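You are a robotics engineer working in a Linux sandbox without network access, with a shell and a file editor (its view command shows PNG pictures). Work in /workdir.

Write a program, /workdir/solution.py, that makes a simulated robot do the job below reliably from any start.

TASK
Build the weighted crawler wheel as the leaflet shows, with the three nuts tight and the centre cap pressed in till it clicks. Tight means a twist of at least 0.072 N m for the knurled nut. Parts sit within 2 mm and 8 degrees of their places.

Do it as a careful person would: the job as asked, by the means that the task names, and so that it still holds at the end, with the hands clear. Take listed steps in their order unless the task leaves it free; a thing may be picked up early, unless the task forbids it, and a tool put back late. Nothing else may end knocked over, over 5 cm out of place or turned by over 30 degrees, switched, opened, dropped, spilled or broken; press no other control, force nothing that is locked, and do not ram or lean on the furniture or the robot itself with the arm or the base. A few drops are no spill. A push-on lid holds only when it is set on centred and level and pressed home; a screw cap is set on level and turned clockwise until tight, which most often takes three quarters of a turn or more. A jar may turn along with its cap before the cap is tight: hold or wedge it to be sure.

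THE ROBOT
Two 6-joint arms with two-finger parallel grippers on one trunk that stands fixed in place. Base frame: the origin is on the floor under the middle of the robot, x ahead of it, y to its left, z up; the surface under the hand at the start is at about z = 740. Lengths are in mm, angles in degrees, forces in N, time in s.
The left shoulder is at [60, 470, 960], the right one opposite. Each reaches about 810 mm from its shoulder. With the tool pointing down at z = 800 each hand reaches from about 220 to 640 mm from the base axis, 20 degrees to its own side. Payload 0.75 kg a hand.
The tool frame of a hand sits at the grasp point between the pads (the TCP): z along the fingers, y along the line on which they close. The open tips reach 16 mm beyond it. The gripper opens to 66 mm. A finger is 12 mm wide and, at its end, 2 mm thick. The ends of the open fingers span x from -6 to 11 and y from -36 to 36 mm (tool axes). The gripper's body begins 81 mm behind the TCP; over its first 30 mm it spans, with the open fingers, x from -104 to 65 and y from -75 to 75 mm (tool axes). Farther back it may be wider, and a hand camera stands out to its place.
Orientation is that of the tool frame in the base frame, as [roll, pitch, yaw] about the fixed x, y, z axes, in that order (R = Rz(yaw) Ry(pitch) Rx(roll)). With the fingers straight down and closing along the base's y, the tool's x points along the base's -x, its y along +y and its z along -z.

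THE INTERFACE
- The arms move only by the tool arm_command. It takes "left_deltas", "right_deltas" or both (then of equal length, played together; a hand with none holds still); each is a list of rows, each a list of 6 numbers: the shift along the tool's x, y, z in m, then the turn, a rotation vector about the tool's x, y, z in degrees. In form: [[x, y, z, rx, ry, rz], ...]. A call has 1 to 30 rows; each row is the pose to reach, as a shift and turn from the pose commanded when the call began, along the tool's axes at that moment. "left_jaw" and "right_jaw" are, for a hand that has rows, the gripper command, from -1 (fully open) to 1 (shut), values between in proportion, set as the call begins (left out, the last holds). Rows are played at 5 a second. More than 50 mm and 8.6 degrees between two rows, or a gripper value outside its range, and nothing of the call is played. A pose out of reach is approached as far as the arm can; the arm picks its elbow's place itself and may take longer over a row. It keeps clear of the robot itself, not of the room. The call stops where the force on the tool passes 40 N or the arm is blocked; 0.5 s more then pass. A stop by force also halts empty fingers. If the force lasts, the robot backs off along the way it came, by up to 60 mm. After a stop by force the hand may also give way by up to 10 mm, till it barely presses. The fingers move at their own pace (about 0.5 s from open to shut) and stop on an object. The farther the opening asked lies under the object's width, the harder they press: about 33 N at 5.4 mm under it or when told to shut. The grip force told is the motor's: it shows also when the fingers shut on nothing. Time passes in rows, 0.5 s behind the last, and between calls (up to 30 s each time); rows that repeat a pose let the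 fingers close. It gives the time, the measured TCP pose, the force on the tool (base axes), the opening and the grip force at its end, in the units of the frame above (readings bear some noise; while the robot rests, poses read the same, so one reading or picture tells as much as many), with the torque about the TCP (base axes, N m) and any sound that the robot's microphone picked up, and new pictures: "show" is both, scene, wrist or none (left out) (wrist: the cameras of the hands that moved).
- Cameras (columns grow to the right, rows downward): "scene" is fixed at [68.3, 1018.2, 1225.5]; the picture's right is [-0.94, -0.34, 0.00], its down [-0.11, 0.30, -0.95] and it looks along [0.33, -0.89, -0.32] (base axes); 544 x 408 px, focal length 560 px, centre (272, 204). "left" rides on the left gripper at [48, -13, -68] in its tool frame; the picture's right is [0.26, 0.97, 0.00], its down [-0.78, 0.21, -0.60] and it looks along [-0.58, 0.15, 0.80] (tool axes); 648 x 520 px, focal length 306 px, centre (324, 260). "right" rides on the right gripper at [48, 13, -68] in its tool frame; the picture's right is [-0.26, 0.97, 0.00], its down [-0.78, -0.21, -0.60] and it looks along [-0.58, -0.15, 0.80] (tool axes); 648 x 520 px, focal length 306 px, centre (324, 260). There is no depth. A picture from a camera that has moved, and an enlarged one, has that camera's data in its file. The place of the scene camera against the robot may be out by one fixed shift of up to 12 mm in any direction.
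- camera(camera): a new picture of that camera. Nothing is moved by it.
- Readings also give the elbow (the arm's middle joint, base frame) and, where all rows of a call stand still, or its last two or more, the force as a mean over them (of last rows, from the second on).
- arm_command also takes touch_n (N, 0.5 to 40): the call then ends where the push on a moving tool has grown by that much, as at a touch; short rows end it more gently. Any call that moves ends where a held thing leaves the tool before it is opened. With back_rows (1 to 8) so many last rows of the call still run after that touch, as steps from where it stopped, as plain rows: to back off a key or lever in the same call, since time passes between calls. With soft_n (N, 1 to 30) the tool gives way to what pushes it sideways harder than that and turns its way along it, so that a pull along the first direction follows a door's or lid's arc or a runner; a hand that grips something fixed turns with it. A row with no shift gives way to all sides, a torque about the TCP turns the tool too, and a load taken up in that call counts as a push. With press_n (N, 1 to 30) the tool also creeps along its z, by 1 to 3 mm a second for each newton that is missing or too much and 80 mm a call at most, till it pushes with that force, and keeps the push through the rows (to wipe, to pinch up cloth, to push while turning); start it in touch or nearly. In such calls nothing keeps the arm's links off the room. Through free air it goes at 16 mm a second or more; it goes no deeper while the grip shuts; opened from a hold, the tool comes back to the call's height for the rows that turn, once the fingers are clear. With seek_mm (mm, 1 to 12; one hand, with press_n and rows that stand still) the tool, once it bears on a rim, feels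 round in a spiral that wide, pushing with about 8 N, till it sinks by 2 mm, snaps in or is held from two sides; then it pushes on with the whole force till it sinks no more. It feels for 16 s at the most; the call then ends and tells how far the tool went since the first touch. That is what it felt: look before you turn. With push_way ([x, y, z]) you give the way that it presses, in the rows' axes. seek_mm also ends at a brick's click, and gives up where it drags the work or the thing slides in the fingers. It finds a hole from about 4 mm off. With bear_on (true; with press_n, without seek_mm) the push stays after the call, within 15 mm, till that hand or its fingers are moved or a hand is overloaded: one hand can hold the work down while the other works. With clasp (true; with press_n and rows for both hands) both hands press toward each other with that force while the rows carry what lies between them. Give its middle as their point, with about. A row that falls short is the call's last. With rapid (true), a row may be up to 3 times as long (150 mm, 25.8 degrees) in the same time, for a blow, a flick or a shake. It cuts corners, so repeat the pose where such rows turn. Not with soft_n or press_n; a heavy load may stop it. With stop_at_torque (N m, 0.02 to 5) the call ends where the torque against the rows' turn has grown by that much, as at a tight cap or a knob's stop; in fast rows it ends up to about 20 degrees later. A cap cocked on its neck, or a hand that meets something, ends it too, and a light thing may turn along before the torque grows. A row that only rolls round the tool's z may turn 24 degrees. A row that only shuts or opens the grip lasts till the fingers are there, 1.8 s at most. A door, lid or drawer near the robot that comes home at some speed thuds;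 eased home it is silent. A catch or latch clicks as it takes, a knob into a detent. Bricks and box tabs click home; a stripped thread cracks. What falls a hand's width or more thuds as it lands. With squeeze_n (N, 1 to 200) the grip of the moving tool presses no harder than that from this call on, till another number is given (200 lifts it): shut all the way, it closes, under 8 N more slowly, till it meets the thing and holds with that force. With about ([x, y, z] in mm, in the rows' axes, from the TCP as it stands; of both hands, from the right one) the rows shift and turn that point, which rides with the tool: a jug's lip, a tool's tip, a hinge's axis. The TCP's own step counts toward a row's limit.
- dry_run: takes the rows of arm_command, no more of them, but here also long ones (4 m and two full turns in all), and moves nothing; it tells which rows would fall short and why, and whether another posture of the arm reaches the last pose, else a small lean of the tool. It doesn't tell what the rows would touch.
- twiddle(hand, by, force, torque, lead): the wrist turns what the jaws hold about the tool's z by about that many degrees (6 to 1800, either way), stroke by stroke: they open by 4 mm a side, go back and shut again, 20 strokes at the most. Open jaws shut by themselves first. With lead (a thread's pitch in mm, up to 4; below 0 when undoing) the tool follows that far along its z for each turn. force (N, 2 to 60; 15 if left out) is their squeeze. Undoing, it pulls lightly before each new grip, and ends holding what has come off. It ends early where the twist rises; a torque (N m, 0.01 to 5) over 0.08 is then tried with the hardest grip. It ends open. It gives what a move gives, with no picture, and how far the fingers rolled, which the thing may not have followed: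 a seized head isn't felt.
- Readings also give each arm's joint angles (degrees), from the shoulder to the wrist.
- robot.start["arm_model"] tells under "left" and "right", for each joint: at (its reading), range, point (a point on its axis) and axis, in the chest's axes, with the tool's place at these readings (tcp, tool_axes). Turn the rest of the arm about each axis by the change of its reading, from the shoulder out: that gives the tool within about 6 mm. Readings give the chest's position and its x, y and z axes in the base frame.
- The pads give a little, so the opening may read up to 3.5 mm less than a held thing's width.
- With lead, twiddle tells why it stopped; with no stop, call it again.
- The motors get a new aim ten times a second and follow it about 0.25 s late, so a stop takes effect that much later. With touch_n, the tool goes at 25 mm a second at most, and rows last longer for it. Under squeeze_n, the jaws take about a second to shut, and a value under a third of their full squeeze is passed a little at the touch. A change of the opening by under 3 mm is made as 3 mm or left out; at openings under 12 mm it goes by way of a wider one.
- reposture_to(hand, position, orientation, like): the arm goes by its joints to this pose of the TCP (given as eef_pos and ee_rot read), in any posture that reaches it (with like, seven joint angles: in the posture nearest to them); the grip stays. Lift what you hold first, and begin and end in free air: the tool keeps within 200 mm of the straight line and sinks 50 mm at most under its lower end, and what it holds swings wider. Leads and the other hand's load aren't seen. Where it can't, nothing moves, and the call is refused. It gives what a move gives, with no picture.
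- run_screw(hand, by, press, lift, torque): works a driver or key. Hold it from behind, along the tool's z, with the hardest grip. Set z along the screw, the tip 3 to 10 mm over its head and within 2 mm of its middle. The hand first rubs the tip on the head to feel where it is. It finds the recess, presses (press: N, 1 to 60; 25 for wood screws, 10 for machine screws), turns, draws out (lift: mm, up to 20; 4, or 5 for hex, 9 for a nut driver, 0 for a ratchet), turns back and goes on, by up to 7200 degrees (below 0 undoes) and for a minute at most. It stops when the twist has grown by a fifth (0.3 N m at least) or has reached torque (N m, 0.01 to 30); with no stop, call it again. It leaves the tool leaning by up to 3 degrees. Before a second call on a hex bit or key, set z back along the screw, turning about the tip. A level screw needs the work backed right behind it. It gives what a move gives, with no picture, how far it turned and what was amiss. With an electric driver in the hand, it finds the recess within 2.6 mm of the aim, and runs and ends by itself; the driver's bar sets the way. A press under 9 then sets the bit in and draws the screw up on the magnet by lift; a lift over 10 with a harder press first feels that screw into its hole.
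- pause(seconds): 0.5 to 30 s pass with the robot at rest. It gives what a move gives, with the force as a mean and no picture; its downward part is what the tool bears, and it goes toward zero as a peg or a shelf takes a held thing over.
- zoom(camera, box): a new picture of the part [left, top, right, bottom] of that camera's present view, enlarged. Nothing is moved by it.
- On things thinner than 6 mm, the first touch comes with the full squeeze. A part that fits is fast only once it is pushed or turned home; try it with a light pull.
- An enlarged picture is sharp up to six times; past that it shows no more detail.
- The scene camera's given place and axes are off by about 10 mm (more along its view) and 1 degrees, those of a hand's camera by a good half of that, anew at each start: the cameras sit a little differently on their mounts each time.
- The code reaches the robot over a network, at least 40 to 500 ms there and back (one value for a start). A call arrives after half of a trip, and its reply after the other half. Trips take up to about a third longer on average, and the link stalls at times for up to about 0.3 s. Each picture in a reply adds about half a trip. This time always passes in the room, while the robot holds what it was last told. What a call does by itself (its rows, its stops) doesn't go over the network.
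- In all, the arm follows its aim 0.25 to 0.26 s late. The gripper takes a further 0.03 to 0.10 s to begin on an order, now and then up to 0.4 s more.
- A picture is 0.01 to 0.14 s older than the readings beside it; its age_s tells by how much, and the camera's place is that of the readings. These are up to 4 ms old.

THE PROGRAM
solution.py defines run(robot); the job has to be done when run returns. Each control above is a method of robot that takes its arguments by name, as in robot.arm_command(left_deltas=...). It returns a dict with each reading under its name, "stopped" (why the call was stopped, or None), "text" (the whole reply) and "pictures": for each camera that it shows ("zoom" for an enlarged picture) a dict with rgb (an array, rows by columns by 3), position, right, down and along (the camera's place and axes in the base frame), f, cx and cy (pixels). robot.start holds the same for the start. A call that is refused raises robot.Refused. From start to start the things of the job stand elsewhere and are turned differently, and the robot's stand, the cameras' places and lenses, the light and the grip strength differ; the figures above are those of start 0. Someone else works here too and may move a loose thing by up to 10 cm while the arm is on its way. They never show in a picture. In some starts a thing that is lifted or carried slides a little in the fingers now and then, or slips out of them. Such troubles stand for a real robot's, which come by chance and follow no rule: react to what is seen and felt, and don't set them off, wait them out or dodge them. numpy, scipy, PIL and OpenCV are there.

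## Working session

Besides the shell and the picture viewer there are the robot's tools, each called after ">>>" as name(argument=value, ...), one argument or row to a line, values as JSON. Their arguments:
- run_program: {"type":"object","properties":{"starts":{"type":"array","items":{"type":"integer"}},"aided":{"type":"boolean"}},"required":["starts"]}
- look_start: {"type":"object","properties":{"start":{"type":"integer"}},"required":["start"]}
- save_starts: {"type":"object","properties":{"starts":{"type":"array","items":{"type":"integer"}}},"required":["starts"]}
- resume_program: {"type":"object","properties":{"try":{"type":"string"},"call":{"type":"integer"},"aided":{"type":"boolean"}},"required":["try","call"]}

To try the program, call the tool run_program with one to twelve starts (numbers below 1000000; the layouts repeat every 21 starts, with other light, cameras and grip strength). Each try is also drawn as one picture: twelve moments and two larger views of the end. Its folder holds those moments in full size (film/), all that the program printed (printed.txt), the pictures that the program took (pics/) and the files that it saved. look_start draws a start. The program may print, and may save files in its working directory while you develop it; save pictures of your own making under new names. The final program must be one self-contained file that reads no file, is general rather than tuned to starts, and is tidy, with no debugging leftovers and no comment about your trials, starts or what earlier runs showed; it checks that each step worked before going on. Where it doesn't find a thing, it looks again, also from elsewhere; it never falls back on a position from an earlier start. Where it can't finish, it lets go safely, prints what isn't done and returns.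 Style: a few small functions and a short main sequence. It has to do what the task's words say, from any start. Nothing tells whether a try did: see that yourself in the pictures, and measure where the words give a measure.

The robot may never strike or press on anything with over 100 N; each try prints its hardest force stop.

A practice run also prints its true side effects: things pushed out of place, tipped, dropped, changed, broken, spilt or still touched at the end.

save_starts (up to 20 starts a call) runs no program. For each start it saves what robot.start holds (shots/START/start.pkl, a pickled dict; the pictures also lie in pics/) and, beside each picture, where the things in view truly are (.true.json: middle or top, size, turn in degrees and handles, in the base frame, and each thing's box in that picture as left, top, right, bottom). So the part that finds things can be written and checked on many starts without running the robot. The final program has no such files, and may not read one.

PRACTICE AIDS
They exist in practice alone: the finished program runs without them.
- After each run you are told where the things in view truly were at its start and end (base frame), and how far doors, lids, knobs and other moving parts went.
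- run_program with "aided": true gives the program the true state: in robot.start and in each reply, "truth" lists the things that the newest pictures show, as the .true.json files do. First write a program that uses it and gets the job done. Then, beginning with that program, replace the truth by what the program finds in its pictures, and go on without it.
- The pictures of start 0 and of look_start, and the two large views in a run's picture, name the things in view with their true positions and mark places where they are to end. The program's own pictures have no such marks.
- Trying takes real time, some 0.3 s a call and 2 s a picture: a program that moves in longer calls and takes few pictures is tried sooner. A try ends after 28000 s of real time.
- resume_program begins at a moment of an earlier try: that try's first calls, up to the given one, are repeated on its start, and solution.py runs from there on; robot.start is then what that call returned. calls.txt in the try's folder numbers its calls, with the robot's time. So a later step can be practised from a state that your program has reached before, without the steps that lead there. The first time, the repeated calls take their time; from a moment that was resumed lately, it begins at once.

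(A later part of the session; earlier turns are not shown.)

```bash
cd /workdir && cat src/a_core.py src/b_shapes.py
```

```text
"""Builds the weighted crawler wheel with two soft arms and their hand cameras.

Lengths are in mm and angles in degrees. A pose is a 4 x 4 matrix; most helpers also take stacks of them.
"""
from contextlib import suppress
from itertools import product

import cv2
import numpy as np
from numpy.linalg import inv, norm
from scipy.optimize import least_squares
from scipy.spatial import ConvexHull
from scipy.spatial.transform import Rotation

TABLE = 740.0
BOARD = 747.0
CRUISE = 803.0
STAND = (200, 835.0)
BACK, LEAFLET_SLOPE = 620, 1.15


class Trouble(Exception):
    """A step did not work out."""


# ---------------------------------------------------------------- geometry

def shift(v):
    v = np.asarray(v, float)
    T = np.tile(np.eye(4), v.shape[:-1] + (1, 1))
    T[..., :3, 3] = v
    return T


def up(height):
    return shift(np.multiply.outer(height, (0, 0, 1)))


def turn(v):
    """The pose of a rotation vector."""
    v = np.asarray(v, float)
    T = shift(0 * v)
    T[..., :3, :3] = Rotation.from_rotvec(v.reshape(-1, 3), degrees=True).as_matrix().reshape(v.shape + (3,))
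    return T


def rx(angle):
    return turn(np.multiply.outer(angle, (1, 0, 0)))


def ry(angle):
    return turn(np.multiply.outer(angle, (0, 1, 0)))


def rz(angle):
    return turn(np.multiply.outer(angle, (0, 0, 1)))


def rotvec(T):
    return Rotation.from_matrix(T[..., :3, :3]).as_rotvec(degrees=True)


def origin(T):
    return T[..., :3, 3]


def carry(T, points):
    return np.asarray(points, float) @ np.swapaxes(T[..., :3, :3], -1, -2) + origin(T)[..., None, :]


def nudge(step, about):
    """A shift by step[:3] and a turn by step[3:] round the point `about`."""
    return shift(about + step[..., :3]) @ turn(step[..., 3:]) @ shift(-about)


def heading(v):
    return np.degrees(np.arctan2(v[..., 1], v[..., 0]))


def lean(T):
    """The angle between the pose's z axis and the vertical."""
    return np.degrees(np.arccos(np.clip(T[..., 2, 2], -1, 1)))


def polar(radius, angle, z=0.0):
    a = np.radians(angle)
    return np.stack(np.broadcast_arrays(radius * np.cos(a), radius * np.sin(a), z), -1)


def grid(*axes):
    """Every combination of the values, as one array for each axis."""
    return np.array(list(product(*axes)), float).T


# ---------------------------------------------------------------- the arms

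SHOULDER = {'left': np.array([60., 470, 960]), 'right': np.array([60., -470, 960])}
UPPER_ARM, FOREARM, HAND = (59.55, 0, 300), 300, 199.7
LOWEST = np.array([-170, -60, 37, -140, 12, -168])
HIGHEST = np.array([170, 66.5, 160, 140, 120, 168])
STIFFNESS = np.array([250, 265, 250, 140, 150, 20])  # N m a radian


def forward(side, q):
    a = np.moveaxis(q, -1, 0)
    return (shift(SHOULDER[side]) @ rz(a[0]) @ ry(a[1]) @ shift(UPPER_ARM) @ ry(a[2]) @ up(FOREARM)
            @ rz(a[3]) @ ry(a[4]) @ rz(a[5]) @ up(HAND))


def inverse(side, T):
    """The joint angles for a tool pose; out of reach, the elbow comes out straight."""
    wrist = origin(T) - HAND * T[..., :3, 2] - SHOULDER[side]
    out, high, upper = norm(wrist[..., :2], axis=-1), wrist[..., 2], norm(UPPER_ARM)
    span = np.hypot(out, high)
    rise = np.arctan2(out, high) - np.arccos(np.clip((upper**2 + span**2 - FOREARM**2) / (2 * upper * span), -1, 1))
    fore = np.degrees(np.arctan2(out - upper * np.sin(rise), high - upper * np.cos(rise)))
    shoulder = np.degrees(rise - np.arctan2(UPPER_ARM[0], UPPER_ARM[2]))
    W = ry(-fore) @ rz(-heading(wrist)) @ T
    return np.stack([heading(wrist), shoulder, fore - shoulder, heading(W[..., :2, 2]), lean(W),
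                     heading(W[..., 2, :2] * (-1, 1))], -1)


def slack(q):
    """How far the joints keep from their limits, and the wrist from the robot's body; bad below zero."""
    upper, fore = np.radians(q[..., 1]), np.radians(q[..., 1] + q[..., 2])
    out = UPPER_ARM[0] * np.cos(upper) + UPPER_ARM[2] * np.sin(upper) + FOREARM * np.sin(fore)
    return np.minimum(np.minimum(q - LOWEST, HIGHEST - q).min(-1), (out - 250) / 4)


def sag(q):
    """How far gravity pulls each joint past its command."""
    a = np.radians(np.moveaxis(q, -1, 0))
    sin, cos = np.sin(a), np.cos(a)
    fore_sin, fore_cos = np.sin(a[1] + a[2]), np.cos(a[1] + a[2])
    tool = fore_sin * cos[4] + fore_cos * cos[3] * sin[4]
    return np.stack([0 * tool, .88 * (sin[1] + .2 * cos[1]) + .53 * fore_sin + .21 * tool, .56 * fore_sin,
                     -.41 * fore_sin * sin[3] * sin[4],
                     .37 * (fore_sin * cos[3] * cos[4] + fore_cos * sin[4]), 0 * tool], -1)


def friction(q):
    """How far each joint trails its command when it moves."""
    return (.03, .14, .18, .14, .2, .13) + abs(sag(q)) * (0, .6, .45, 0, .3, 0)


def pointing(side, point, tilt=0.0, sway=0.0, spin=0.0):
    """The tool at a point, pointing down but for a tilt away from the shoulder and a sway sideways."""
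    point = np.asarray(point, float)
    return shift(point) @ rz(heading(point - SHOULDER[side])) @ ry(180 - np.asarray(tilt)) @ rx(sway) @ rz(spin)


def camera_pose(picture):
    T = shift(picture['position'])
    u, _, v = np.linalg.svd(np.array([picture['right'], picture['down'], picture['along']]).T)
    T[:3, :3] = u @ v
    return T


class Arm:
    """One arm: its readings, its last command, and what the cameras have taught about its errors."""

    def __init__(self, robot, side):
        self.robot, self.side = robot, side
        self.error, self.wood = np.zeros(12), np.zeros(3)
        self.note(robot.start)
        self.aim = self.q
        self.told_mount = self.mount = inv(forward(side, self.q)) @ camera_pose(robot.start['pictures'][side])
        self.load, self.parked, self.unsure, self.pair = None, True, True, [self]

    def note(self, reply):
        T = shift(reply[self.side + '_eef_pos'])
        T[:3, :3] = Rotation.from_euler('xyz', reply[self.side + '_ee_rot'], degrees=True).as_matrix()
        self.q, self.opening = inverse(self.side, T), reply[self.side + '_opening']
        return reply

    def true(self, q, error=None):
        """Where the tool really is at these joint readings."""
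        error = self.error if error is None else error
        return forward(self.side, q + error[:6] + error[6:] * sag(q))

    def joints(self, T):
        """The joint readings at which the tool really is at T."""
        q = inverse(self.side, T) - self.error[:6]
        return q - self.error[6:] * sag(q)

    @property
    def pose(self):
        return self.true(self.q)

    def call(self, control, aim, **options):
        """Move by one of the robot's controls. A stop sets the commands of both arms to about where they are."""
        try:
            reply = control(**options)
        except self.robot.Refused as refusal:
            raise Trouble(f'a move of the {self.side} arm was refused ({refusal})') from refusal
        self.aim = aim
        for arm in self.pair:
            arm.note(reply)
            if reply['stopped']:
                arm.aim, arm.unsure = arm.q - sag(arm.q) / 2, True
        return reply

    def posture(self, q):
        """Go by the joints to q, which also makes the command known again."""
        T = forward(self.side, q - sag(q))
        angles = Rotation.from_matrix(T[:3, :3]).as_euler('xyz', degrees=True)
        self.unsure = bool(self.call(self.robot.reposture_to, q - sag(q), hand=self.side, position=origin(T).tolist(),
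                                     orientation=angles.tolist())['stopped'])

    def play(self, aims, opening=None, **options):
        """Send joint commands as rows; gives the last reply."""
        if opening is not None:
            options[self.side + '_jaw'] = float(np.clip(1 - opening / 33, -1, 1))
        for first in range(0, len(aims), 30):
            batch = np.array(aims[first:first + 30])
            steps = inv(forward(self.side, self.aim)) @ forward(self.side, batch)
            options[self.side + '_deltas'] = np.c_[origin(steps) / 1000, rotvec(steps)].tolist()
            reply = self.call(self.robot.arm_command, batch[-1], **options)
            if reply['stopped'] or 'out of reach' in reply['text']:
                self.unsure = True
                raise Trouble(f"the {self.side} arm was stopped ({reply['stopped'] or 'out of reach'})")
        return reply

    def between(self, a, b):
        """Rows from one joint command to another, none of them too long."""
        step = inv(forward(self.side, a)) @ forward(self.side, b)
        if norm(origin(step)) < 46 and norm(rotvec(step)) < 7.5:
            return [b]
        return self.between(a, (a + b) / 2) + self.between((a + b) / 2, b)

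    def follow(self, way, rest=True, **options):
        """Run through joint readings, leading each joint by its sag and friction; `rest` drops the lead at the end."""
        way = np.vstack([self.q, way])
        aims = list(way[1:] - sag(way[1:]) + friction(way[1:]) * np.clip(np.diff(way, axis=0) / .03, -1, 1))
        aims = [self.aim] + aims + [aims[-1]] * 2 + [way[-1] - sag(way[-1])] * rest
        return self.play([row for a, b in zip(aims, aims[1:]) for row in self.between(a, b)], **options)

    def line(self, *poses, speed=12.0, **options):
        """Go straight from one true pose to the next, by `speed` mm a row."""
        way = [self.pose]
        for T in poses:
            here = way[-1]
            step = np.r_[origin(T) - origin(here), rotvec(T @ inv(here))]
            count = 1 + int(max(norm(step[:3]) / speed, norm(step[3:]) / 6))
            way += list(nudge(np.linspace(0, step, count + 1)[1:], origin(here)) @ here)
        return self.follow(self.joints(np.array(way[1:])), **options)

    def jaws(self, opening, rows=3, **options):
        return self.play([self.aim] * rows, opening, **options)

    def bear(self, force, wait=0, **options):
        """After `wait` rows, push straight down with the fingertips: each joint's spring bends by its share of the load."""
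        tips = forward(self.side, self.q + np.vstack([np.zeros(6), .01 * np.eye(6)])) @ shift(TIP)
        torque = force * np.degrees(tips[0, 2, 3] - tips[1:, 2, 3]) / 10
        aim = self.q - sag(self.q) + np.degrees(torque / STIFFNESS) + friction(self.q) * np.clip(torque / .3, -1, 1)
        return self.play([self.aim] * wait + [*np.linspace(self.aim, aim, 4 + int(force / 2))[1:], aim], **options)

    def roll(self, to, step=23.5, **options):
        """Turn the last joint alone, by `step` degrees a row; gives why it was stopped, if it was."""
        angles = np.linspace(0, to - self.aim[5], 2 + int(abs(to - self.aim[5]) / step))[1:]
        options[self.side + '_deltas'] = [[0, 0, 0, 0, 0, angle] for angle in angles]
        return self.call(self.robot.arm_command, np.r_[self.aim[:5], to], **options)['stopped'] or ''


# ---------------------------------------------------------------- the shapes of the parts and the hand

def arc(radius, z, centre=(0, 0, 0), start=0, stop=360):
    """Points on a level arc and their tangents."""
    count = int(4 + (10 + 2.2 * radius) * (stop - start) / 360)
    a = start + (stop - start) * (np.arange(count) + .5) / count
    return np.c_[polar(radius, a, z) + centre, polar(1, a + 90)]


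def segment(a, b, count=None):
    a, b = np.array(a, float), np.array(b, float)
    count = count or int(3 + norm(b - a) / 1.8)
    return np.c_[np.linspace(a, b, count + 2)[1:-1], np.tile((b - a) / norm(b - a), (count, 1))]


def hexagon(flats, z):
    return [segment(polar(flats / 3**.5, a, z), polar(flats / 3**.5, a + 60, z)) for a in range(0, 360, 60)]


def tube(radius, bottom, top, bore=0.0, at=(0, 0, 0)):
    return np.array([at[0], at[1], bore, radius, bottom, top])


def behind_tube(points, eye, solid, margin):
    """Which points a tube, grown by the margin, hides from the eye."""
    bore, radius, bottom, top = solid[2:] + margin * np.array([-1, 1, -1, 1])
    ray, off = eye - points, points[:, :2] - solid[:2]
    ends = np.sort(np.clip((np.array([[bottom], [top]]) - points[:, 2]) / (ray[:, 2] + 1e-9), 0, 1), 0)
    nearest = np.clip(-(off * ray[:, :2]).sum(1) / (ray[:, :2]**2).sum(1), *ends)
    away = [norm(off + t[:, None] * ray[:, :2], axis=1) for t in (nearest, *ends)]
    return (ends[1] > ends[0]) & (away[0] < radius) & (np.maximum(away[1], away[2]) > bore)


class Shape:
    """Edges to look for, tubes whose outlines count as edges too, and cores that only hide things."""

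    def __init__(self, edges, tubes=(), cores=()):
        self.fixed, self.tubes, self.cores = np.vstack(edges), list(tubes), list(tubes) + list(cores)
        self.radius = norm(self.fixed[:, :2], axis=1).max()
        self.height = self.fixed[:, 2].max()
        self.middle = np.array([0, 0, self.height / 2])
        self.pieces = [np.vstack([arc(r, z, (x, y, 0))[::3, :3] for z in ends]) for x, y, _, r, *ends in self.cores]
        self.skin = np.vstack(self.pieces or [0])

    def hides(self, points, eye, margin):
        hidden = np.zeros(len(points), bool)
        for solid in self.cores:
            hidden |= behind_tube(points, eye, solid, margin)
        return hidden

    def edges(self, eye):
        """The points and tangents that an eye, given in the shape's own frame, can see."""
        found = [self.fixed]
        for x, y, _, radius, bottom, top in self.tubes:
            toward = eye[:2] - (x, y)
            half = np.degrees(np.arccos(min(1, radius / norm(toward))))
            found += [segment(polar(radius, a, bottom) + (x, y, 0), polar(radius, a, top) + (x, y, 0))
                      for a in heading(toward) + np.array([half, -half]) if half > 35]
        found = np.vstack(found)
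        return found[~self.hides(found[:, :3], eye, -.06)]


STUDS = polar(23, np.arange(0, 360, 120))
BORES = polar(17.5, np.arange(30, 390, 60))
DECK, FACE_TOP, TYRE_TOP, RING_TOP, STUD_TIP = 25.8, 39.8, 42.8, 45.6, 51.0
STUD_TUBES = [t for s in STUDS for t in (tube(1.8, DECK, 42, at=s), tube(2, 43, 49, at=s))]
STUD_TIPS = [arc(1.1, STUD_TIP, s) for s in STUDS]

BARREL = Shape([arc(27.27, DECK), *hexagon(12.85, DECK), *[arc(6, DECK, b) for b in BORES], *STUD_TIPS],
               STUD_TUBES, [tube(27.27, 0, DECK)])
HUB = Shape([*hexagon(12, .4), *hexagon(12, 25.4), *hexagon(11.5, 0), *hexagon(11.5, 25.8), arc(2.15, 0), arc(2.15, 25.8),
             *[segment(polar(6.93, a, 0), polar(6.93, a, 25.8), 10) for a in range(0, 360, 60)]],
            [], [tube(6.05, .4, 25.4), tube(5.8, 0, 25.8)])
SLUG = Shape([arc(5.5, .8), arc(5.5, 30.2), arc(4.7, 31), arc(4.7, 0)], [tube(5.5, .8, 30.2)], [tube(4.7, 0, 31)])
WINDOWS = [edge for a in range(0, 360, 60) for edge in (
    arc(19, 14, start=a + 9, stop=a + 51), segment(polar(9, a + 19.5, 14), polar(19, a + 9, 14)),
    segment(polar(9, a + 40.5, 14), polar(19, a + 51, 14)))]
FACE = Shape([arc(27.3, 14), arc(27.3, 0), arc(4.9, 14), *[arc(2.5, 14, s) for s in STUDS], *WINDOWS], [tube(27.3, 0, 14)])
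TYRE = Shape([arc(28.4, 38), arc(28.4, 1.5), arc(60.8, 32.7), arc(60.2, 4.6)], [],
             [tube(60.2, 4.6, 32.7, 28.7), tube(50, 1.5, 38, 28.4)])
RING = Shape([*[arc(r, z) for r in (30.9, 18.7) for z in (0, 5.8)], *[arc(2.55, 5.8, s) for s in STUDS]],
             [tube(30.9, 0, 5.8, 18.7)])
NUT = Shape([arc(5.9, 2), arc(5.9, 11), arc(5.3, 0), arc(3, 0), arc(2.2, 11)], [tube(6.5, 2, 11)], [tube(5.3, 0, 2)])
CAP = Shape([arc(7.9, 6), arc(7.9, 20), arc(5.95, 22), arc(4.45, .9), arc(3.5, 0), arc(4.45, 6)],
            [tube(7.9, 6, 20), tube(4.45, .9, 6)], [tube(5.95, 20, 22), tube(3.5, 0, .9)])


def crown(shape, T):
    """The upper edges of a shape at the pose T."""
    top = shape.fixed[shape.fixed[:, 2] > shape.height - 5.5]
    return np.c_[carry(T, top[:, :3]), top[:, 3:] @ T[:3, :3].T]


FACED = Shape([crown(FACE, up(DECK)), *STUD_TIPS], STUD_TUBES)
RINGED = Shape([crown(RING, up(FACE_TOP)), FACED.fixed], STUD_TUBES)

TIP = np.array([3.75, 0, 16.2])
FINGER = np.array([[(8.66, 0, 16.2), (8.66, 1.87, 16.2), (-1.16, 1.87, 16.2), (-1.16, 0, 16.2)],
                   [(15.8, 3.55, -20), (15.8, 17.95, -20), (-14.23, 17.95, -20), (-14.23, 3.55, -20)],
                   [(21, 4, -37), (21, 28, -37), (-21, 28, -37), (-21, 4, -37)],
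                   [(20, 4, -52), (20, 33, -52), (-25, 33, -52), (-25, 4, -52)],
                   [(8, 4, -81), (8, 33, -81), (-25, 33, -81), (-25, 4, -81)]])
FINGER_FACES = [ConvexHull(FINGER[k:k + 2].reshape(-1, 3)).equations for k in range(4)]


def behind_fingers(points, eye, opening, margin):
    """Which points the fingers hide from the eye; all in the tool's frame."""
    hidden = np.zeros(len(points), bool)
    for sign, faces in product((1, -1), FINGER_FACES):
        a, b = (((p * (1, sign, 1) - (0, opening / 2, 0)) @ faces[:, :3].T + faces[:, 3] - margin) for p in (points, eye))
        t = a / (a - b + 1e-9)
        enter, leave = np.where(a > 0, np.where(b > 0, 2, t), 0).max(1), np.where((a <= 0) & (b > 0), t, 1).min(1)
        hidden |= enter < leave
    return hidden


def off_fingers(points, opening):
    """About how far the nearest of some points, in the tool's frame, keeps from the fingers."""
    points = np.where((0, 1, 0), abs(points) - opening / 2, points)
    return np.min([(points @ faces[:, :3].T + faces[:, 3]).max(-1) for faces in FINGER_FACES], (0, -1))


def finger_outline(opening, eye):
    """The edges of the two fingertips that stand out against the background."""
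    edges = []
    for sign in (1, -1):
        tip, root = (FINGER[:2] + (0, opening / 2, 0)) * (1, sign, 1)
        edges.append(segment(tip[1], root[1]))
        if sign * eye[1] < opening / 2 - 3:
            edges += [segment(tip[0], tip[3]), segment(tip[3], root[3])]
    return Shape(edges)


def block(xs, ys, zs):
    return grid(xs, ys, zs).T


FINGER_SKIN = np.array([[np.interp(-z, -FINGER[:, 0, 2], FINGER[:, k, axis]) for axis in range(3)]
                        for z in (16.2, 13, 9, 4, -2, -10, -20, -37, -52, -81) for k in range(4)]).reshape(-1, 4, 3)
FINGER_SKIN = np.concatenate([FINGER_SKIN, (FINGER_SKIN[:, :2] + FINGER_SKIN[:, :1:-1]) / 2], 1).reshape(-1, 3)
BODY_SKIN = np.vstack([block((-32, 3, 38), np.linspace(-78, 78, 9), (-81, -115)),
                       block((38, 52, 65), (-28, -14, 0, 14, 28), (-61, -85)),
                       block((-55, -72, -89, -106), (-34, -17, 0, 17, 34), (-103, -130)),
                       block((-35, 0, 35), (-35, 0, 35), (-150, -200))])


def hand_skin(opening):
    """Points all over the hand, in the tool's frame."""
    finger = FINGER_SKIN + (0, opening / 2, 0)
    return np.vstack([finger, finger * (1, -1, 1), BODY_SKIN])
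```

```bash
cd /workdir && cat src/c_vision.py src/d_cell.py
```

```text
# ---------------------------------------------------------------- measuring in pictures

FREE = np.array([20., 20, 20, 30, 30, 30])
RESTING = np.array([20., 20, 6, 30, 30, 30])
UPRIGHT = np.array([20., 20, 2, .7, .7, 30])


class View:
    """What a hand camera sees, or would see, at some joint readings."""

    def __init__(self, arm, q, rgb=None, f=306, cx=324, cy=260):
        self.rgb, self.f, self.centre = rgb, f, np.array([cx, cy]) - .5
        self.arm, self.q, self.opening, self.tool = arm, q, arm.opening, arm.true(q)
        self.camera = self.tool @ arm.mount
        self.load = arm.load and (arm.load.shape, arm.load.grip)

    def project(self, points):
        local = carry(inv(self.camera), points)
        return local[..., :2] / np.maximum(local[..., 2:], 1e-3) * self.f + self.centre

    def plane(self, corner, pitch):
        """The homography to the picture from a level grid with its first point at the corner."""
        lens = np.c_[self.f * np.eye(3, 2), (*self.centre, 1)]
        return lens @ (inv(self.camera) @ shift(corner))[:3, (0, 1, 3)] * (pitch, pitch, 1)

    def hides(self, points, margin=.6):
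        """Which points lie outside the picture, behind a finger or behind what the fingers hold."""
        hidden = (abs(self.project(points) - (323.5, 259.5)) > (320, 256)).any(1)
        points, eye = carry(inv(self.tool), points), origin(self.arm.mount)
        if self.opening is not None:
            hidden |= behind_fingers(points, eye, self.opening, margin)
        if self.load:
            shape, grip = self.load
            hidden |= shape.hides(carry(inv(grip), points), carry(inv(grip), [eye])[0], margin)
        return hidden

    def outline(self, shape, T):
        """The visible edge points of a shape: in space, in the picture, and their normals there."""
        edges = shape.edges(origin(inv(T) @ self.camera))
        points = carry(T, edges[:, :3])
        seen = ~self.hides(points)
        points, at = points[seen], self.project(points[seen])
        along = self.project(points + .01 * edges[seen, 3:] @ T[:3, :3].T) - at
        return points, at, along[:, ::-1] * (1, -1) / (norm(along, axis=1, keepdims=True) + 1e-12)

    def nearest_edges(self, at, normal, span):
        """The offset along each normal to the best edge nearby, and how clear that edge is (0 to 1)."""
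        steps = np.arange(-span - 1.5, span + 1.6, .5)
        spots = at[:, None] + steps[:, None] * normal[:, None]
        along = normal[:, None, ::-1] * (1, -1)
        image = self.rgb.astype(np.float32)
        profile = np.mean([cv2.remap(image, np.float32(spots + k * along), None, cv2.INTER_LINEAR,
                                     borderMode=cv2.BORDER_REPLICATE) for k in np.linspace(-2.4, 2.4, 5)], 0)
        profile = cv2.GaussianBlur(profile, (7, 1), 1.4)
        slope = norm(profile[:, 2:] - profile[:, :-2], axis=2)
        peak = (slope[:, 1:-1] >= slope[:, :-2]) & (slope[:, 1:-1] > slope[:, 2:])
        contrast = peak * slope[:, 1:-1] / (profile[:, 2:-2].mean(2) + 25)
        best = np.argmax(np.sqrt(contrast) * np.exp(-.5 * (steps[2:-2] / span)**2), 1)
        rows = np.arange(len(at))
        a, b, c = (slope[rows, best + k] for k in range(3))
        offset = steps[best + 2] + np.clip(.25 * (a - c) / np.minimum(a - 2 * b + c, -1e-6), -.5, .5)
        return offset, np.clip((contrast[rows, best] - .02) / .05, 0, 1)


def refine(sights, T, doubt=FREE, spans=(10, 7, 5, 3, 2, 2), prior=None):
    """Fit the pose T to the edges in the (view, shape) pairs; `doubt` is how far it may be from the prior.

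    Gives the pose and the share of the edge points that found a clear edge."""
    prior, middle = T if prior is None else prior, sights[0][1].middle[None]
    for span in spans:
        centre, slopes, offsets, weights = carry(T, middle)[0], [], [], []
        for view, shape in sights:
            points, at, normal = view.outline(shape, T)
            if len(points) < 8:
                return T, 0.0
            offset, weight = view.nearest_edges(at, normal, span)
            nudged = carry(nudge(.01 * np.eye(6), centre), points)
            slopes.append(((view.project(nudged) - at) * normal).sum(2).T / .01)
            offsets.append(offset)
            weights.append(weight)
        J, offset, weight = np.vstack(slopes), np.concatenate(offsets), np.concatenate(weights)
        gone = np.r_[centre - carry(prior, middle)[0], rotvec(T @ inv(prior))]
        step, scale = np.zeros(6), max(.6, span / 4)
        for _ in range(5):
            w = weight / (1 + ((J @ step - offset) / scale)**2) * 30 / (len(offset) * scale**2)
            step = np.linalg.solve(J.T * w @ J + np.diag(doubt**-2.), J.T * w @ offset - gone / doubt**2)
        T = nudge(step, centre) @ T
    return T, float(np.mean(weight * np.exp(-.5 * ((J @ step - offset) / 1.2)**2)))


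def candidates(view, shape, poses, reach):
    """Slide each pose on the level by up to `reach` mm to where its edges match the picture best; best first."""
    centre = carry(poses[0], shape.fixed[:, :3]).mean(0)
    per_mm = view.f / norm(centre - origin(view.camera))
    size = np.hypot(shape.radius, shape.height / 2) + 3
    fine = min(per_mm * 1.5, 12 / size**.55)
    half, wide = int(1.3 * size * fine) + 4, int((1.3 * size + reach) * fine) + 4
    plane = view.plane(centre - (wide / fine, wide / fine, 0), 1 / fine)
    image = cv2.GaussianBlur(np.log(view.rgb.astype(np.float32) + 20), (0, 0), max(.5, .5 * per_mm / fine))
    image = cv2.warpPerspective(image, plane, (2 * wide + 1,) * 2, flags=cv2.INTER_LINEAR | cv2.WARP_INVERSE_MAP,
                                borderMode=cv2.BORDER_REPLICATE)
    gx, gy = cv2.Sobel(image, -1, 1, 0) / 8, cv2.Sobel(image, -1, 0, 1) / 8
    field = np.dstack([(gx * gx - gy * gy).sum(2), 2 * (gx * gy).sum(2)])
    field = cv2.GaussianBlur(field / ((gx * gx + gy * gy).sum(2)[..., None] + .05**2), (0, 0), .7)
    found = []
    for T in poses:
        _, at, normal = view.outline(shape, T)
        if len(at) >= 8:
            spots, ahead = cv2.perspectiveTransform(np.array([at, at + normal[:, ::-1] * (1, -1)]), inv(plane))
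            u, v = np.clip(np.round(spots).astype(int) + half - wide, 0, 2 * half).T
            template = np.zeros((2 * half + 1, 2 * half + 1, 2), np.float32)
            np.add.at(template, (v, u), polar(-1, 2 * heading(ahead - spots))[:, :2] / (len(u) + 10))
            _, score, _, where = cv2.minMaxLoc(cv2.matchTemplate(field, template, cv2.TM_CCORR))
            found.append((score, shift((*np.add(where, half - wide) / fine, 0)) @ T))
    return [T for _, T in sorted(found, key=lambda pair: -pair[0])] or [poses[0]]


def snap(arm, point=None, width=None):
    """A picture from the hand; with a point, enlarged so that it spans about `width` mm there."""
    if point is None:
        picture = arm.robot.camera(camera=arm.side)['pictures'][arm.side]
    else:
        local = carry(inv(arm.pose @ arm.mount), [point])[0]
        half = np.array([324, 260]) * np.clip(306 * width / local[2] / 520, 1 / 5, 1)
        at = np.clip(local[:2] / local[2] * 306 + (324, 260), half, (648, 520) - half)
        picture = arm.robot.zoom(camera=arm.side, box=np.r_[at - half, at + half].tolist())['pictures']['zoom']
    q = inverse(arm.side, camera_pose(picture) @ inv(arm.told_mount))
    return View(arm, q, *(picture[key] for key in ('rgb', 'f', 'cx', 'cy')))


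def locate(view, shape, poses, reach, doubt=FREE):
    """The best fit of a shape near the given poses, and its score."""
    fits = [refine([(view, shape)], T, doubt) for T in candidates(view, shape, poses, reach)[:4]]
    return max(fits, key=lambda fit: fit[1])


def find_mount(arm):
    """Learn where the camera really sits on the hand, from the fingers at three openings."""
    views, fits = {}, []
    for opening in (15, 40, 66):
        arm.jaws(opening)
        views[arm.opening] = view = snap(arm, origin(arm.pose @ up(5)), 110)
        view.camera, view.opening = arm.told_mount, None
    for start in grid((-5, 5), (-5, 5), (-6, 6)).T:
        sights = [(view, finger_outline(opening, origin(arm.told_mount) - start)) for opening, view in views.items()]
        fits.append(refine(sights, shift(start), np.array([9, 9, 9, .4, .4, .4]), (45, 30, 20, 12, 6, 3, 2), np.eye(4)))
    fingers, score = max(fits, key=lambda fit: fit[1])
    arm.mount = inv(fingers) @ arm.told_mount
    return score


# ---------------------------------------------------------------- the kinds of parts and the bench

ALL_ROUND = np.arange(0, 360, 15)


class Kind:
    """A kind of part: how it looks, how it may be held, and where it goes on the barrel.

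    `area` bounds the patch of its colour in a picture of the bench. `width` is what the fingers span and `hold` the
    place on the part that they aim at. `repeat` is the turn after which it looks the same (0 if round). It meets the
    wheel at the height `entry`, is led in by `depth` and ends at `rest`. `shows` is how the wheel looks from then on."""

    def __init__(self, name, shape, colour, area, width, hold, yaws=ALL_ROUND, repeat=0, reversible=False, slant=0,
                 pad=TIP[0], places=((0, 0, 0),), entry=0.0, depth=0, rest=0.0, shows=None):
        self.name, self.shape, self.colour, self.area, self.width = name, shape, colour, area, width
        self.repeat, self.reversible, self.small = repeat, reversible, bool(shape.radius < 10)
        self.places, self.shows = np.array(places, float), shows
        self.entry, self.depth, self.rest = entry, depth, rest
        yaw, pitch, bite = grid(yaws, range(-180, 180, 5) if self.small else range(-50, 51, 5), (1.5, 3, 4.5))
        self.grips = (rz(yaw) @ shift((0, *hold)) @ ry(180 - pitch) @ up(bite - TIP[2])
                      @ shift(np.outer(np.where(pitch == 0, pad, TIP[0]), (-1, 0, 0))))
        self.direct = abs(pitch) <= slant
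        stands = carry(self.grips, hand_skin(width))[..., 2].min(1) > .5
        self.costs = 100 * ~self.direct + 150 * ~stands + .2 * abs(pitch) - 8 * bite + 30 * (yaw % 60 > 0) * (repeat == 60)

    def turned_over(self, T):
        return T @ up(self.shape.height) @ rx(180)


BARRELS = Kind('barrel', BARREL, 'dark', (1700, 6500), 54.5, (0, 17), repeat=120, slant=50)
HUBS = Kind('hex hub', HUB, 'blue', (80, 800), 12.5, (0, 23), yaws=range(0, 360, 30), repeat=60, reversible=True,
            entry=DECK, depth=7, rest=4)
SLUGS = Kind('brass slug', SLUG, 'brass', (60, 900), 11, (0, 27), reversible=True, places=BORES,
             entry=DECK, depth=10, rest=3.5)
FACES = Kind('spoked face', FACE, 'grey', (1200, 4500), 54.6, (0, 9.5), repeat=120,
             entry=STUD_TIP, depth=20, rest=DECK, shows=FACED)
TYRES = Kind('tyre', TYRE, 'dark', (6500, 28000), 32, (44.4, 31), entry=38, depth=21, rest=1)
RINGS = Kind('bead ring', RING, 'red', (1100, 4500), 12.2, (24.8, 5.3), repeat=120, reversible=True,
             yaws=np.add.outer((0, 120, 240), (-60, -45, -30, -15, 0)).ravel(), entry=STUD_TIP, depth=8, rest=FACE_TOP, shows=RINGED)
NUTS = Kind('knurled nut', NUT, 'steel', (90, 600), 13, (0, 7.5), pad=0, places=STUDS, entry=STUD_TIP, rest=49.6)
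CAPS = Kind('centre cap', CAP, 'red', (110, 800), 15.8, (0, 20), entry=FACE_TOP, rest=FACE_TOP - 6)
BY_SIZE = TYRES, RINGS, FACES, CAPS, HUBS, SLUGS, NUTS

CORNER, PITCH, CELLS = np.array([150, -660]), 2, (350, 660)


def cells(points):
    """The squares of the bench's map under these points."""
    return np.clip(np.round((points[..., :2] - CORNER) / PITCH), 0, np.subtract(CELLS, 1)).astype(np.int32)


def lookup(chart, points):
    return chart[tuple(np.moveaxis(cells(points), -1, 0))]


def grown(chart, margin):
    size = 2 * int(margin / PITCH) + 1
    return cv2.dilate(chart, cv2.getStructuringElement(cv2.MORPH_ELLIPSE, (size, size)))


def footprint(points):
    """The squares of the map within the outline of the points."""
    return cv2.fillConvexPoly(np.zeros(CELLS, np.uint8), cv2.convexHull(cells(points)[:, ::-1].copy()), 1)


class Part:
    """A part where it was last seen; while it is held, `grip` is its pose in the tool's frame."""

    def __init__(self, kind, pose):
        self.kind, self.shape, self.pose, self.grip, self.score = kind, kind.shape, pose, None, 0.0

    @property
    def middle(self):
        return origin(self.pose @ shift(self.shape.middle))


class Cell:
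    """All that is known: the arms, the bench's heights, the loose parts and the wheel as far as it is built."""

    def __init__(self, robot):
        self.arms = [Arm(robot, side) for side in SHOULDER]
        for arm in self.arms:
            arm.pair = self.arms
        self.ground = np.full(CELLS, TABLE, np.float32)
        self.ground[:(STAND[0] - CORNER[0]) // PITCH] = STAND[1]
        self.barrel, self.loose, self.fitted = None, [], []
        self.sightings, self.places, self.setbacks, self.missed = [], [], 0, LOOKOUTS.mean(0) + (70, -30, 0)

    def things(self, without=None):
        """The shapes and poses of the loose parts, the barrel and all that is on it."""
        things = [(part.shape, part.pose) for part in self.loose if part is not without]
        if self.barrel not in (None, without):
            things += [(BARREL, self.barrel.pose)] + [(kind.shape, self.barrel.pose @ T) for kind, T in self.fitted]
        return things

    def guide(self, shape=None):
        """A shape in the barrel's frame, or else the wheel as it shows now, hidden where the fitted parts hide it."""
        shape = shape or [BARREL, *(kind.shows for kind, _ in self.fitted if kind.shows)][-1]
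        cores = [core + np.r_[origin(T)[:2], 0, 0, T[2, 3], T[2, 3]] for kind, T in self.fitted for core in kind.shape.cores]
        return Shape([shape.fixed], shape.tubes, shape.cores + cores)

    def lose(self, part):
        """Forget a part that is no longer where it was."""
        self.loose, self.missed = [other for other in self.loose if other is not part], part.middle

    def relief(self, without=None):
        """The heights of the bench with everything on it."""
        heights = self.ground.copy()
        for shape, T in self.things(without):
            for points in shape.pieces:
                heights = np.maximum(heights, footprint(carry(T, points)) * np.float32(carry(T, points)[:, 2].max()))
        return heights


# ---------------------------------------------------------------- moving about and learning the arms' errors

def headroom(cell, arm, T):
    """How far the hand at T, with what it holds, is above the cruising height and the leaflet."""
    points = hand_skin(arm.opening)
    if arm.load:
        points = np.vstack([points, carry(arm.load.grip, arm.load.shape.skin)])
    points = carry(T, points)
    return (points[..., 2] - np.maximum(CRUISE, lookup(cell.ground, points) + 20)).min(-1)


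def raised(cell, arm, T):
    return up(np.maximum(0, -headroom(cell, arm, T))) @ T


def rise(cell, arm, **options):
    if headroom(cell, arm, arm.pose) < -6:
        arm.line(raised(cell, arm, arm.pose), speed=15, **options)


def swing(cell, arm, T, **options):
    """Go over to T, or above it, at the cruising height or higher."""
    rise(cell, arm)
    if arm.unsure:
        arm.posture(np.clip(arm.q, LOWEST, HIGHEST))
    goal = arm.joints(raised(cell, arm, T))
    count = 1 + int((abs(goal - arm.q) / (4, 4, 6, 7, 7, 7)).max())
    way = arm.joints(raised(cell, arm, arm.true(np.linspace(arm.q, goal, count + 1)[1:])))
    arm.follow(np.clip(way, LOWEST - 3, HIGHEST + 2), **options)


def stance(arm, bearing, reach, tilt=0, z=950):
    """A pose in front of the shoulder; the bearing counts toward the middle of the bench."""
    shoulder = SHOULDER[arm.side]
    return pointing(arm.side, shoulder * (1, 1, 0) + polar(reach, -np.sign(shoulder[1]) * bearing, z), tilt)


def park(cell, arm):
    if not arm.parked:
        swing(cell, arm, stance(arm, 14, 290))
    arm.parked = True


def travel(cell, arm, T, **options):
    """Swing over to T once the other arm is out of the way."""
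    park(cell, cell.arms[arm is cell.arms[0]])
    arm.parked = False
    swing(cell, arm, T, **options)


def descend(arm, T):
    """Go down the last bit to T, and again if the readings show too much of a miss."""
    lead = np.zeros(3)
    for heights in ((8, 3, 0), (5, 5, 2, 0), (5, 5, 2, 0), (5, 5, 2, 0)):
        arm.line(*up(np.array(heights)) @ shift(lead) @ T)
        miss = origin(arm.pose @ shift(TIP)) - origin(T @ shift(TIP))
        dbg('      descend', miss)
        if norm(miss) < 1.7:
            return
        lead -= np.clip(miss, -3, 3) / 2


def viewpoints(cell, arm, point, distances, count):
    """Reachable poses that point the hand at a point, as unlike each other as may be."""
    tilt, sway, spin, distance = grid(range(-10, 50, 10), (-25, -12, 0, 12, 25), range(-120, 121, 30), distances)
    poses = pointing(arm.side, point, tilt, sway, spin) @ up(-distance)
    slant = lean(poses @ ry(160))
    poses = poses[(slack(arm.joints(poses)) > 1) & (headroom(cell, arm, poses) > 0) & (slant < 42)]
    if not len(poses):
        return []
    spread = arm.joints(poses) * (3, 3, 1.5, 1, 1, .4)
    chosen = [np.argmin(norm(spread - spread.mean(0), axis=1))]
    while len(chosen) < count:
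        chosen.append(np.argmax(norm(spread[:, None] - spread[chosen], axis=2).min(1)))
    return [poses[k] for k in chosen[:1] + sorted(chosen[1:], key=lambda k: spread[k, 5])]


def calibrate(cell):
    """Fit both arms' joint errors, and each place of the barrel, to all sightings of the barrel."""
    doubt = np.tile([2.] * 6 + [.7] * 6, 2)

    def misfit(x):
        out = [x[:24] / doubt]
        for arm, error in zip(cell.arms, x[:24].reshape(2, 12)):
            mine = [s[1:] for s in cell.sightings if s[0] == arm.side]
            if mine:
                place, q, seen = map(np.array, zip(*mine))
                at = x[24:].reshape(-1, 3)[place]
                deck = shift(at * (1, 1, 0)) @ up(TABLE + DECK) @ rz(at[:, 2])
                expected = inv(arm.true(q, error) @ arm.mount) @ deck
                off, far = origin(expected) - origin(seen), norm(origin(seen), axis=1, keepdims=True)
                off -= .6 * origin(seen) * (off * origin(seen)).sum(1, keepdims=True) / far**2
                twist = (rotvec(inv(expected) @ seen) + 60) % 120 - 60
                out += [(off / (.002 * far)).ravel(), (twist / (.001 * far)).ravel()]
        return np.concatenate(out)

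    x = least_squares(misfit, np.r_[cell.arms[0].error, cell.arms[1].error, np.ravel(cell.places)], loss='soft_l1',
                      f_scale=2, max_nfev=40).x
    cell.arms[0].error, cell.arms[1].error, cell.places = x[:12], x[12:24], list(x[24:].reshape(-1, 3))
    cell.barrel.pose = shift((*x[-3:-1], TABLE)) @ rz(x[-1])
    dbg('   rms', misfit(x)[24:].std(), cell.places[-1])


def study_barrel(cell, arm, distances, count):
    """Look at the barrel from several sides and learn the arm's errors from that."""
    good, deck = 0, origin(cell.barrel.pose @ up(DECK))
    for T in viewpoints(cell, arm, deck, distances, count):
        travel(cell, arm, shift(origin(cell.barrel.pose @ up(DECK)) - deck) @ T, opening=66)
        first = not any(s[0] == arm.side for s in cell.sightings)
        for width, reach, turns in ((95, 25, [0]), (190, 60, range(0, 120, 8)), (300, 110, range(0, 120, 8)))[first:]:
            view = snap(arm, origin(cell.barrel.pose @ up(DECK)), width)
            seen, score = locate(view, cell.guide(), cell.barrel.pose @ rz(np.array(turns)), reach)
            dbg('barrel', arm.side, width, score, origin(seen), lean(seen))
            if score > .5:
                place = np.r_[origin(seen)[:2], heading(seen[:, 0])]
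                if not cell.places or not first and norm(place - cell.places[-1]) > 20:
                    cell.places.append(place)
                cell.sightings.append((arm.side, len(cell.places) - 1, view.q, inv(view.camera) @ seen @ up(DECK)))
                calibrate(cell)
                good += 1
                break
    if good < 3:
        raise Trouble(f'the {arm.side} camera does not see the barrel well')
```

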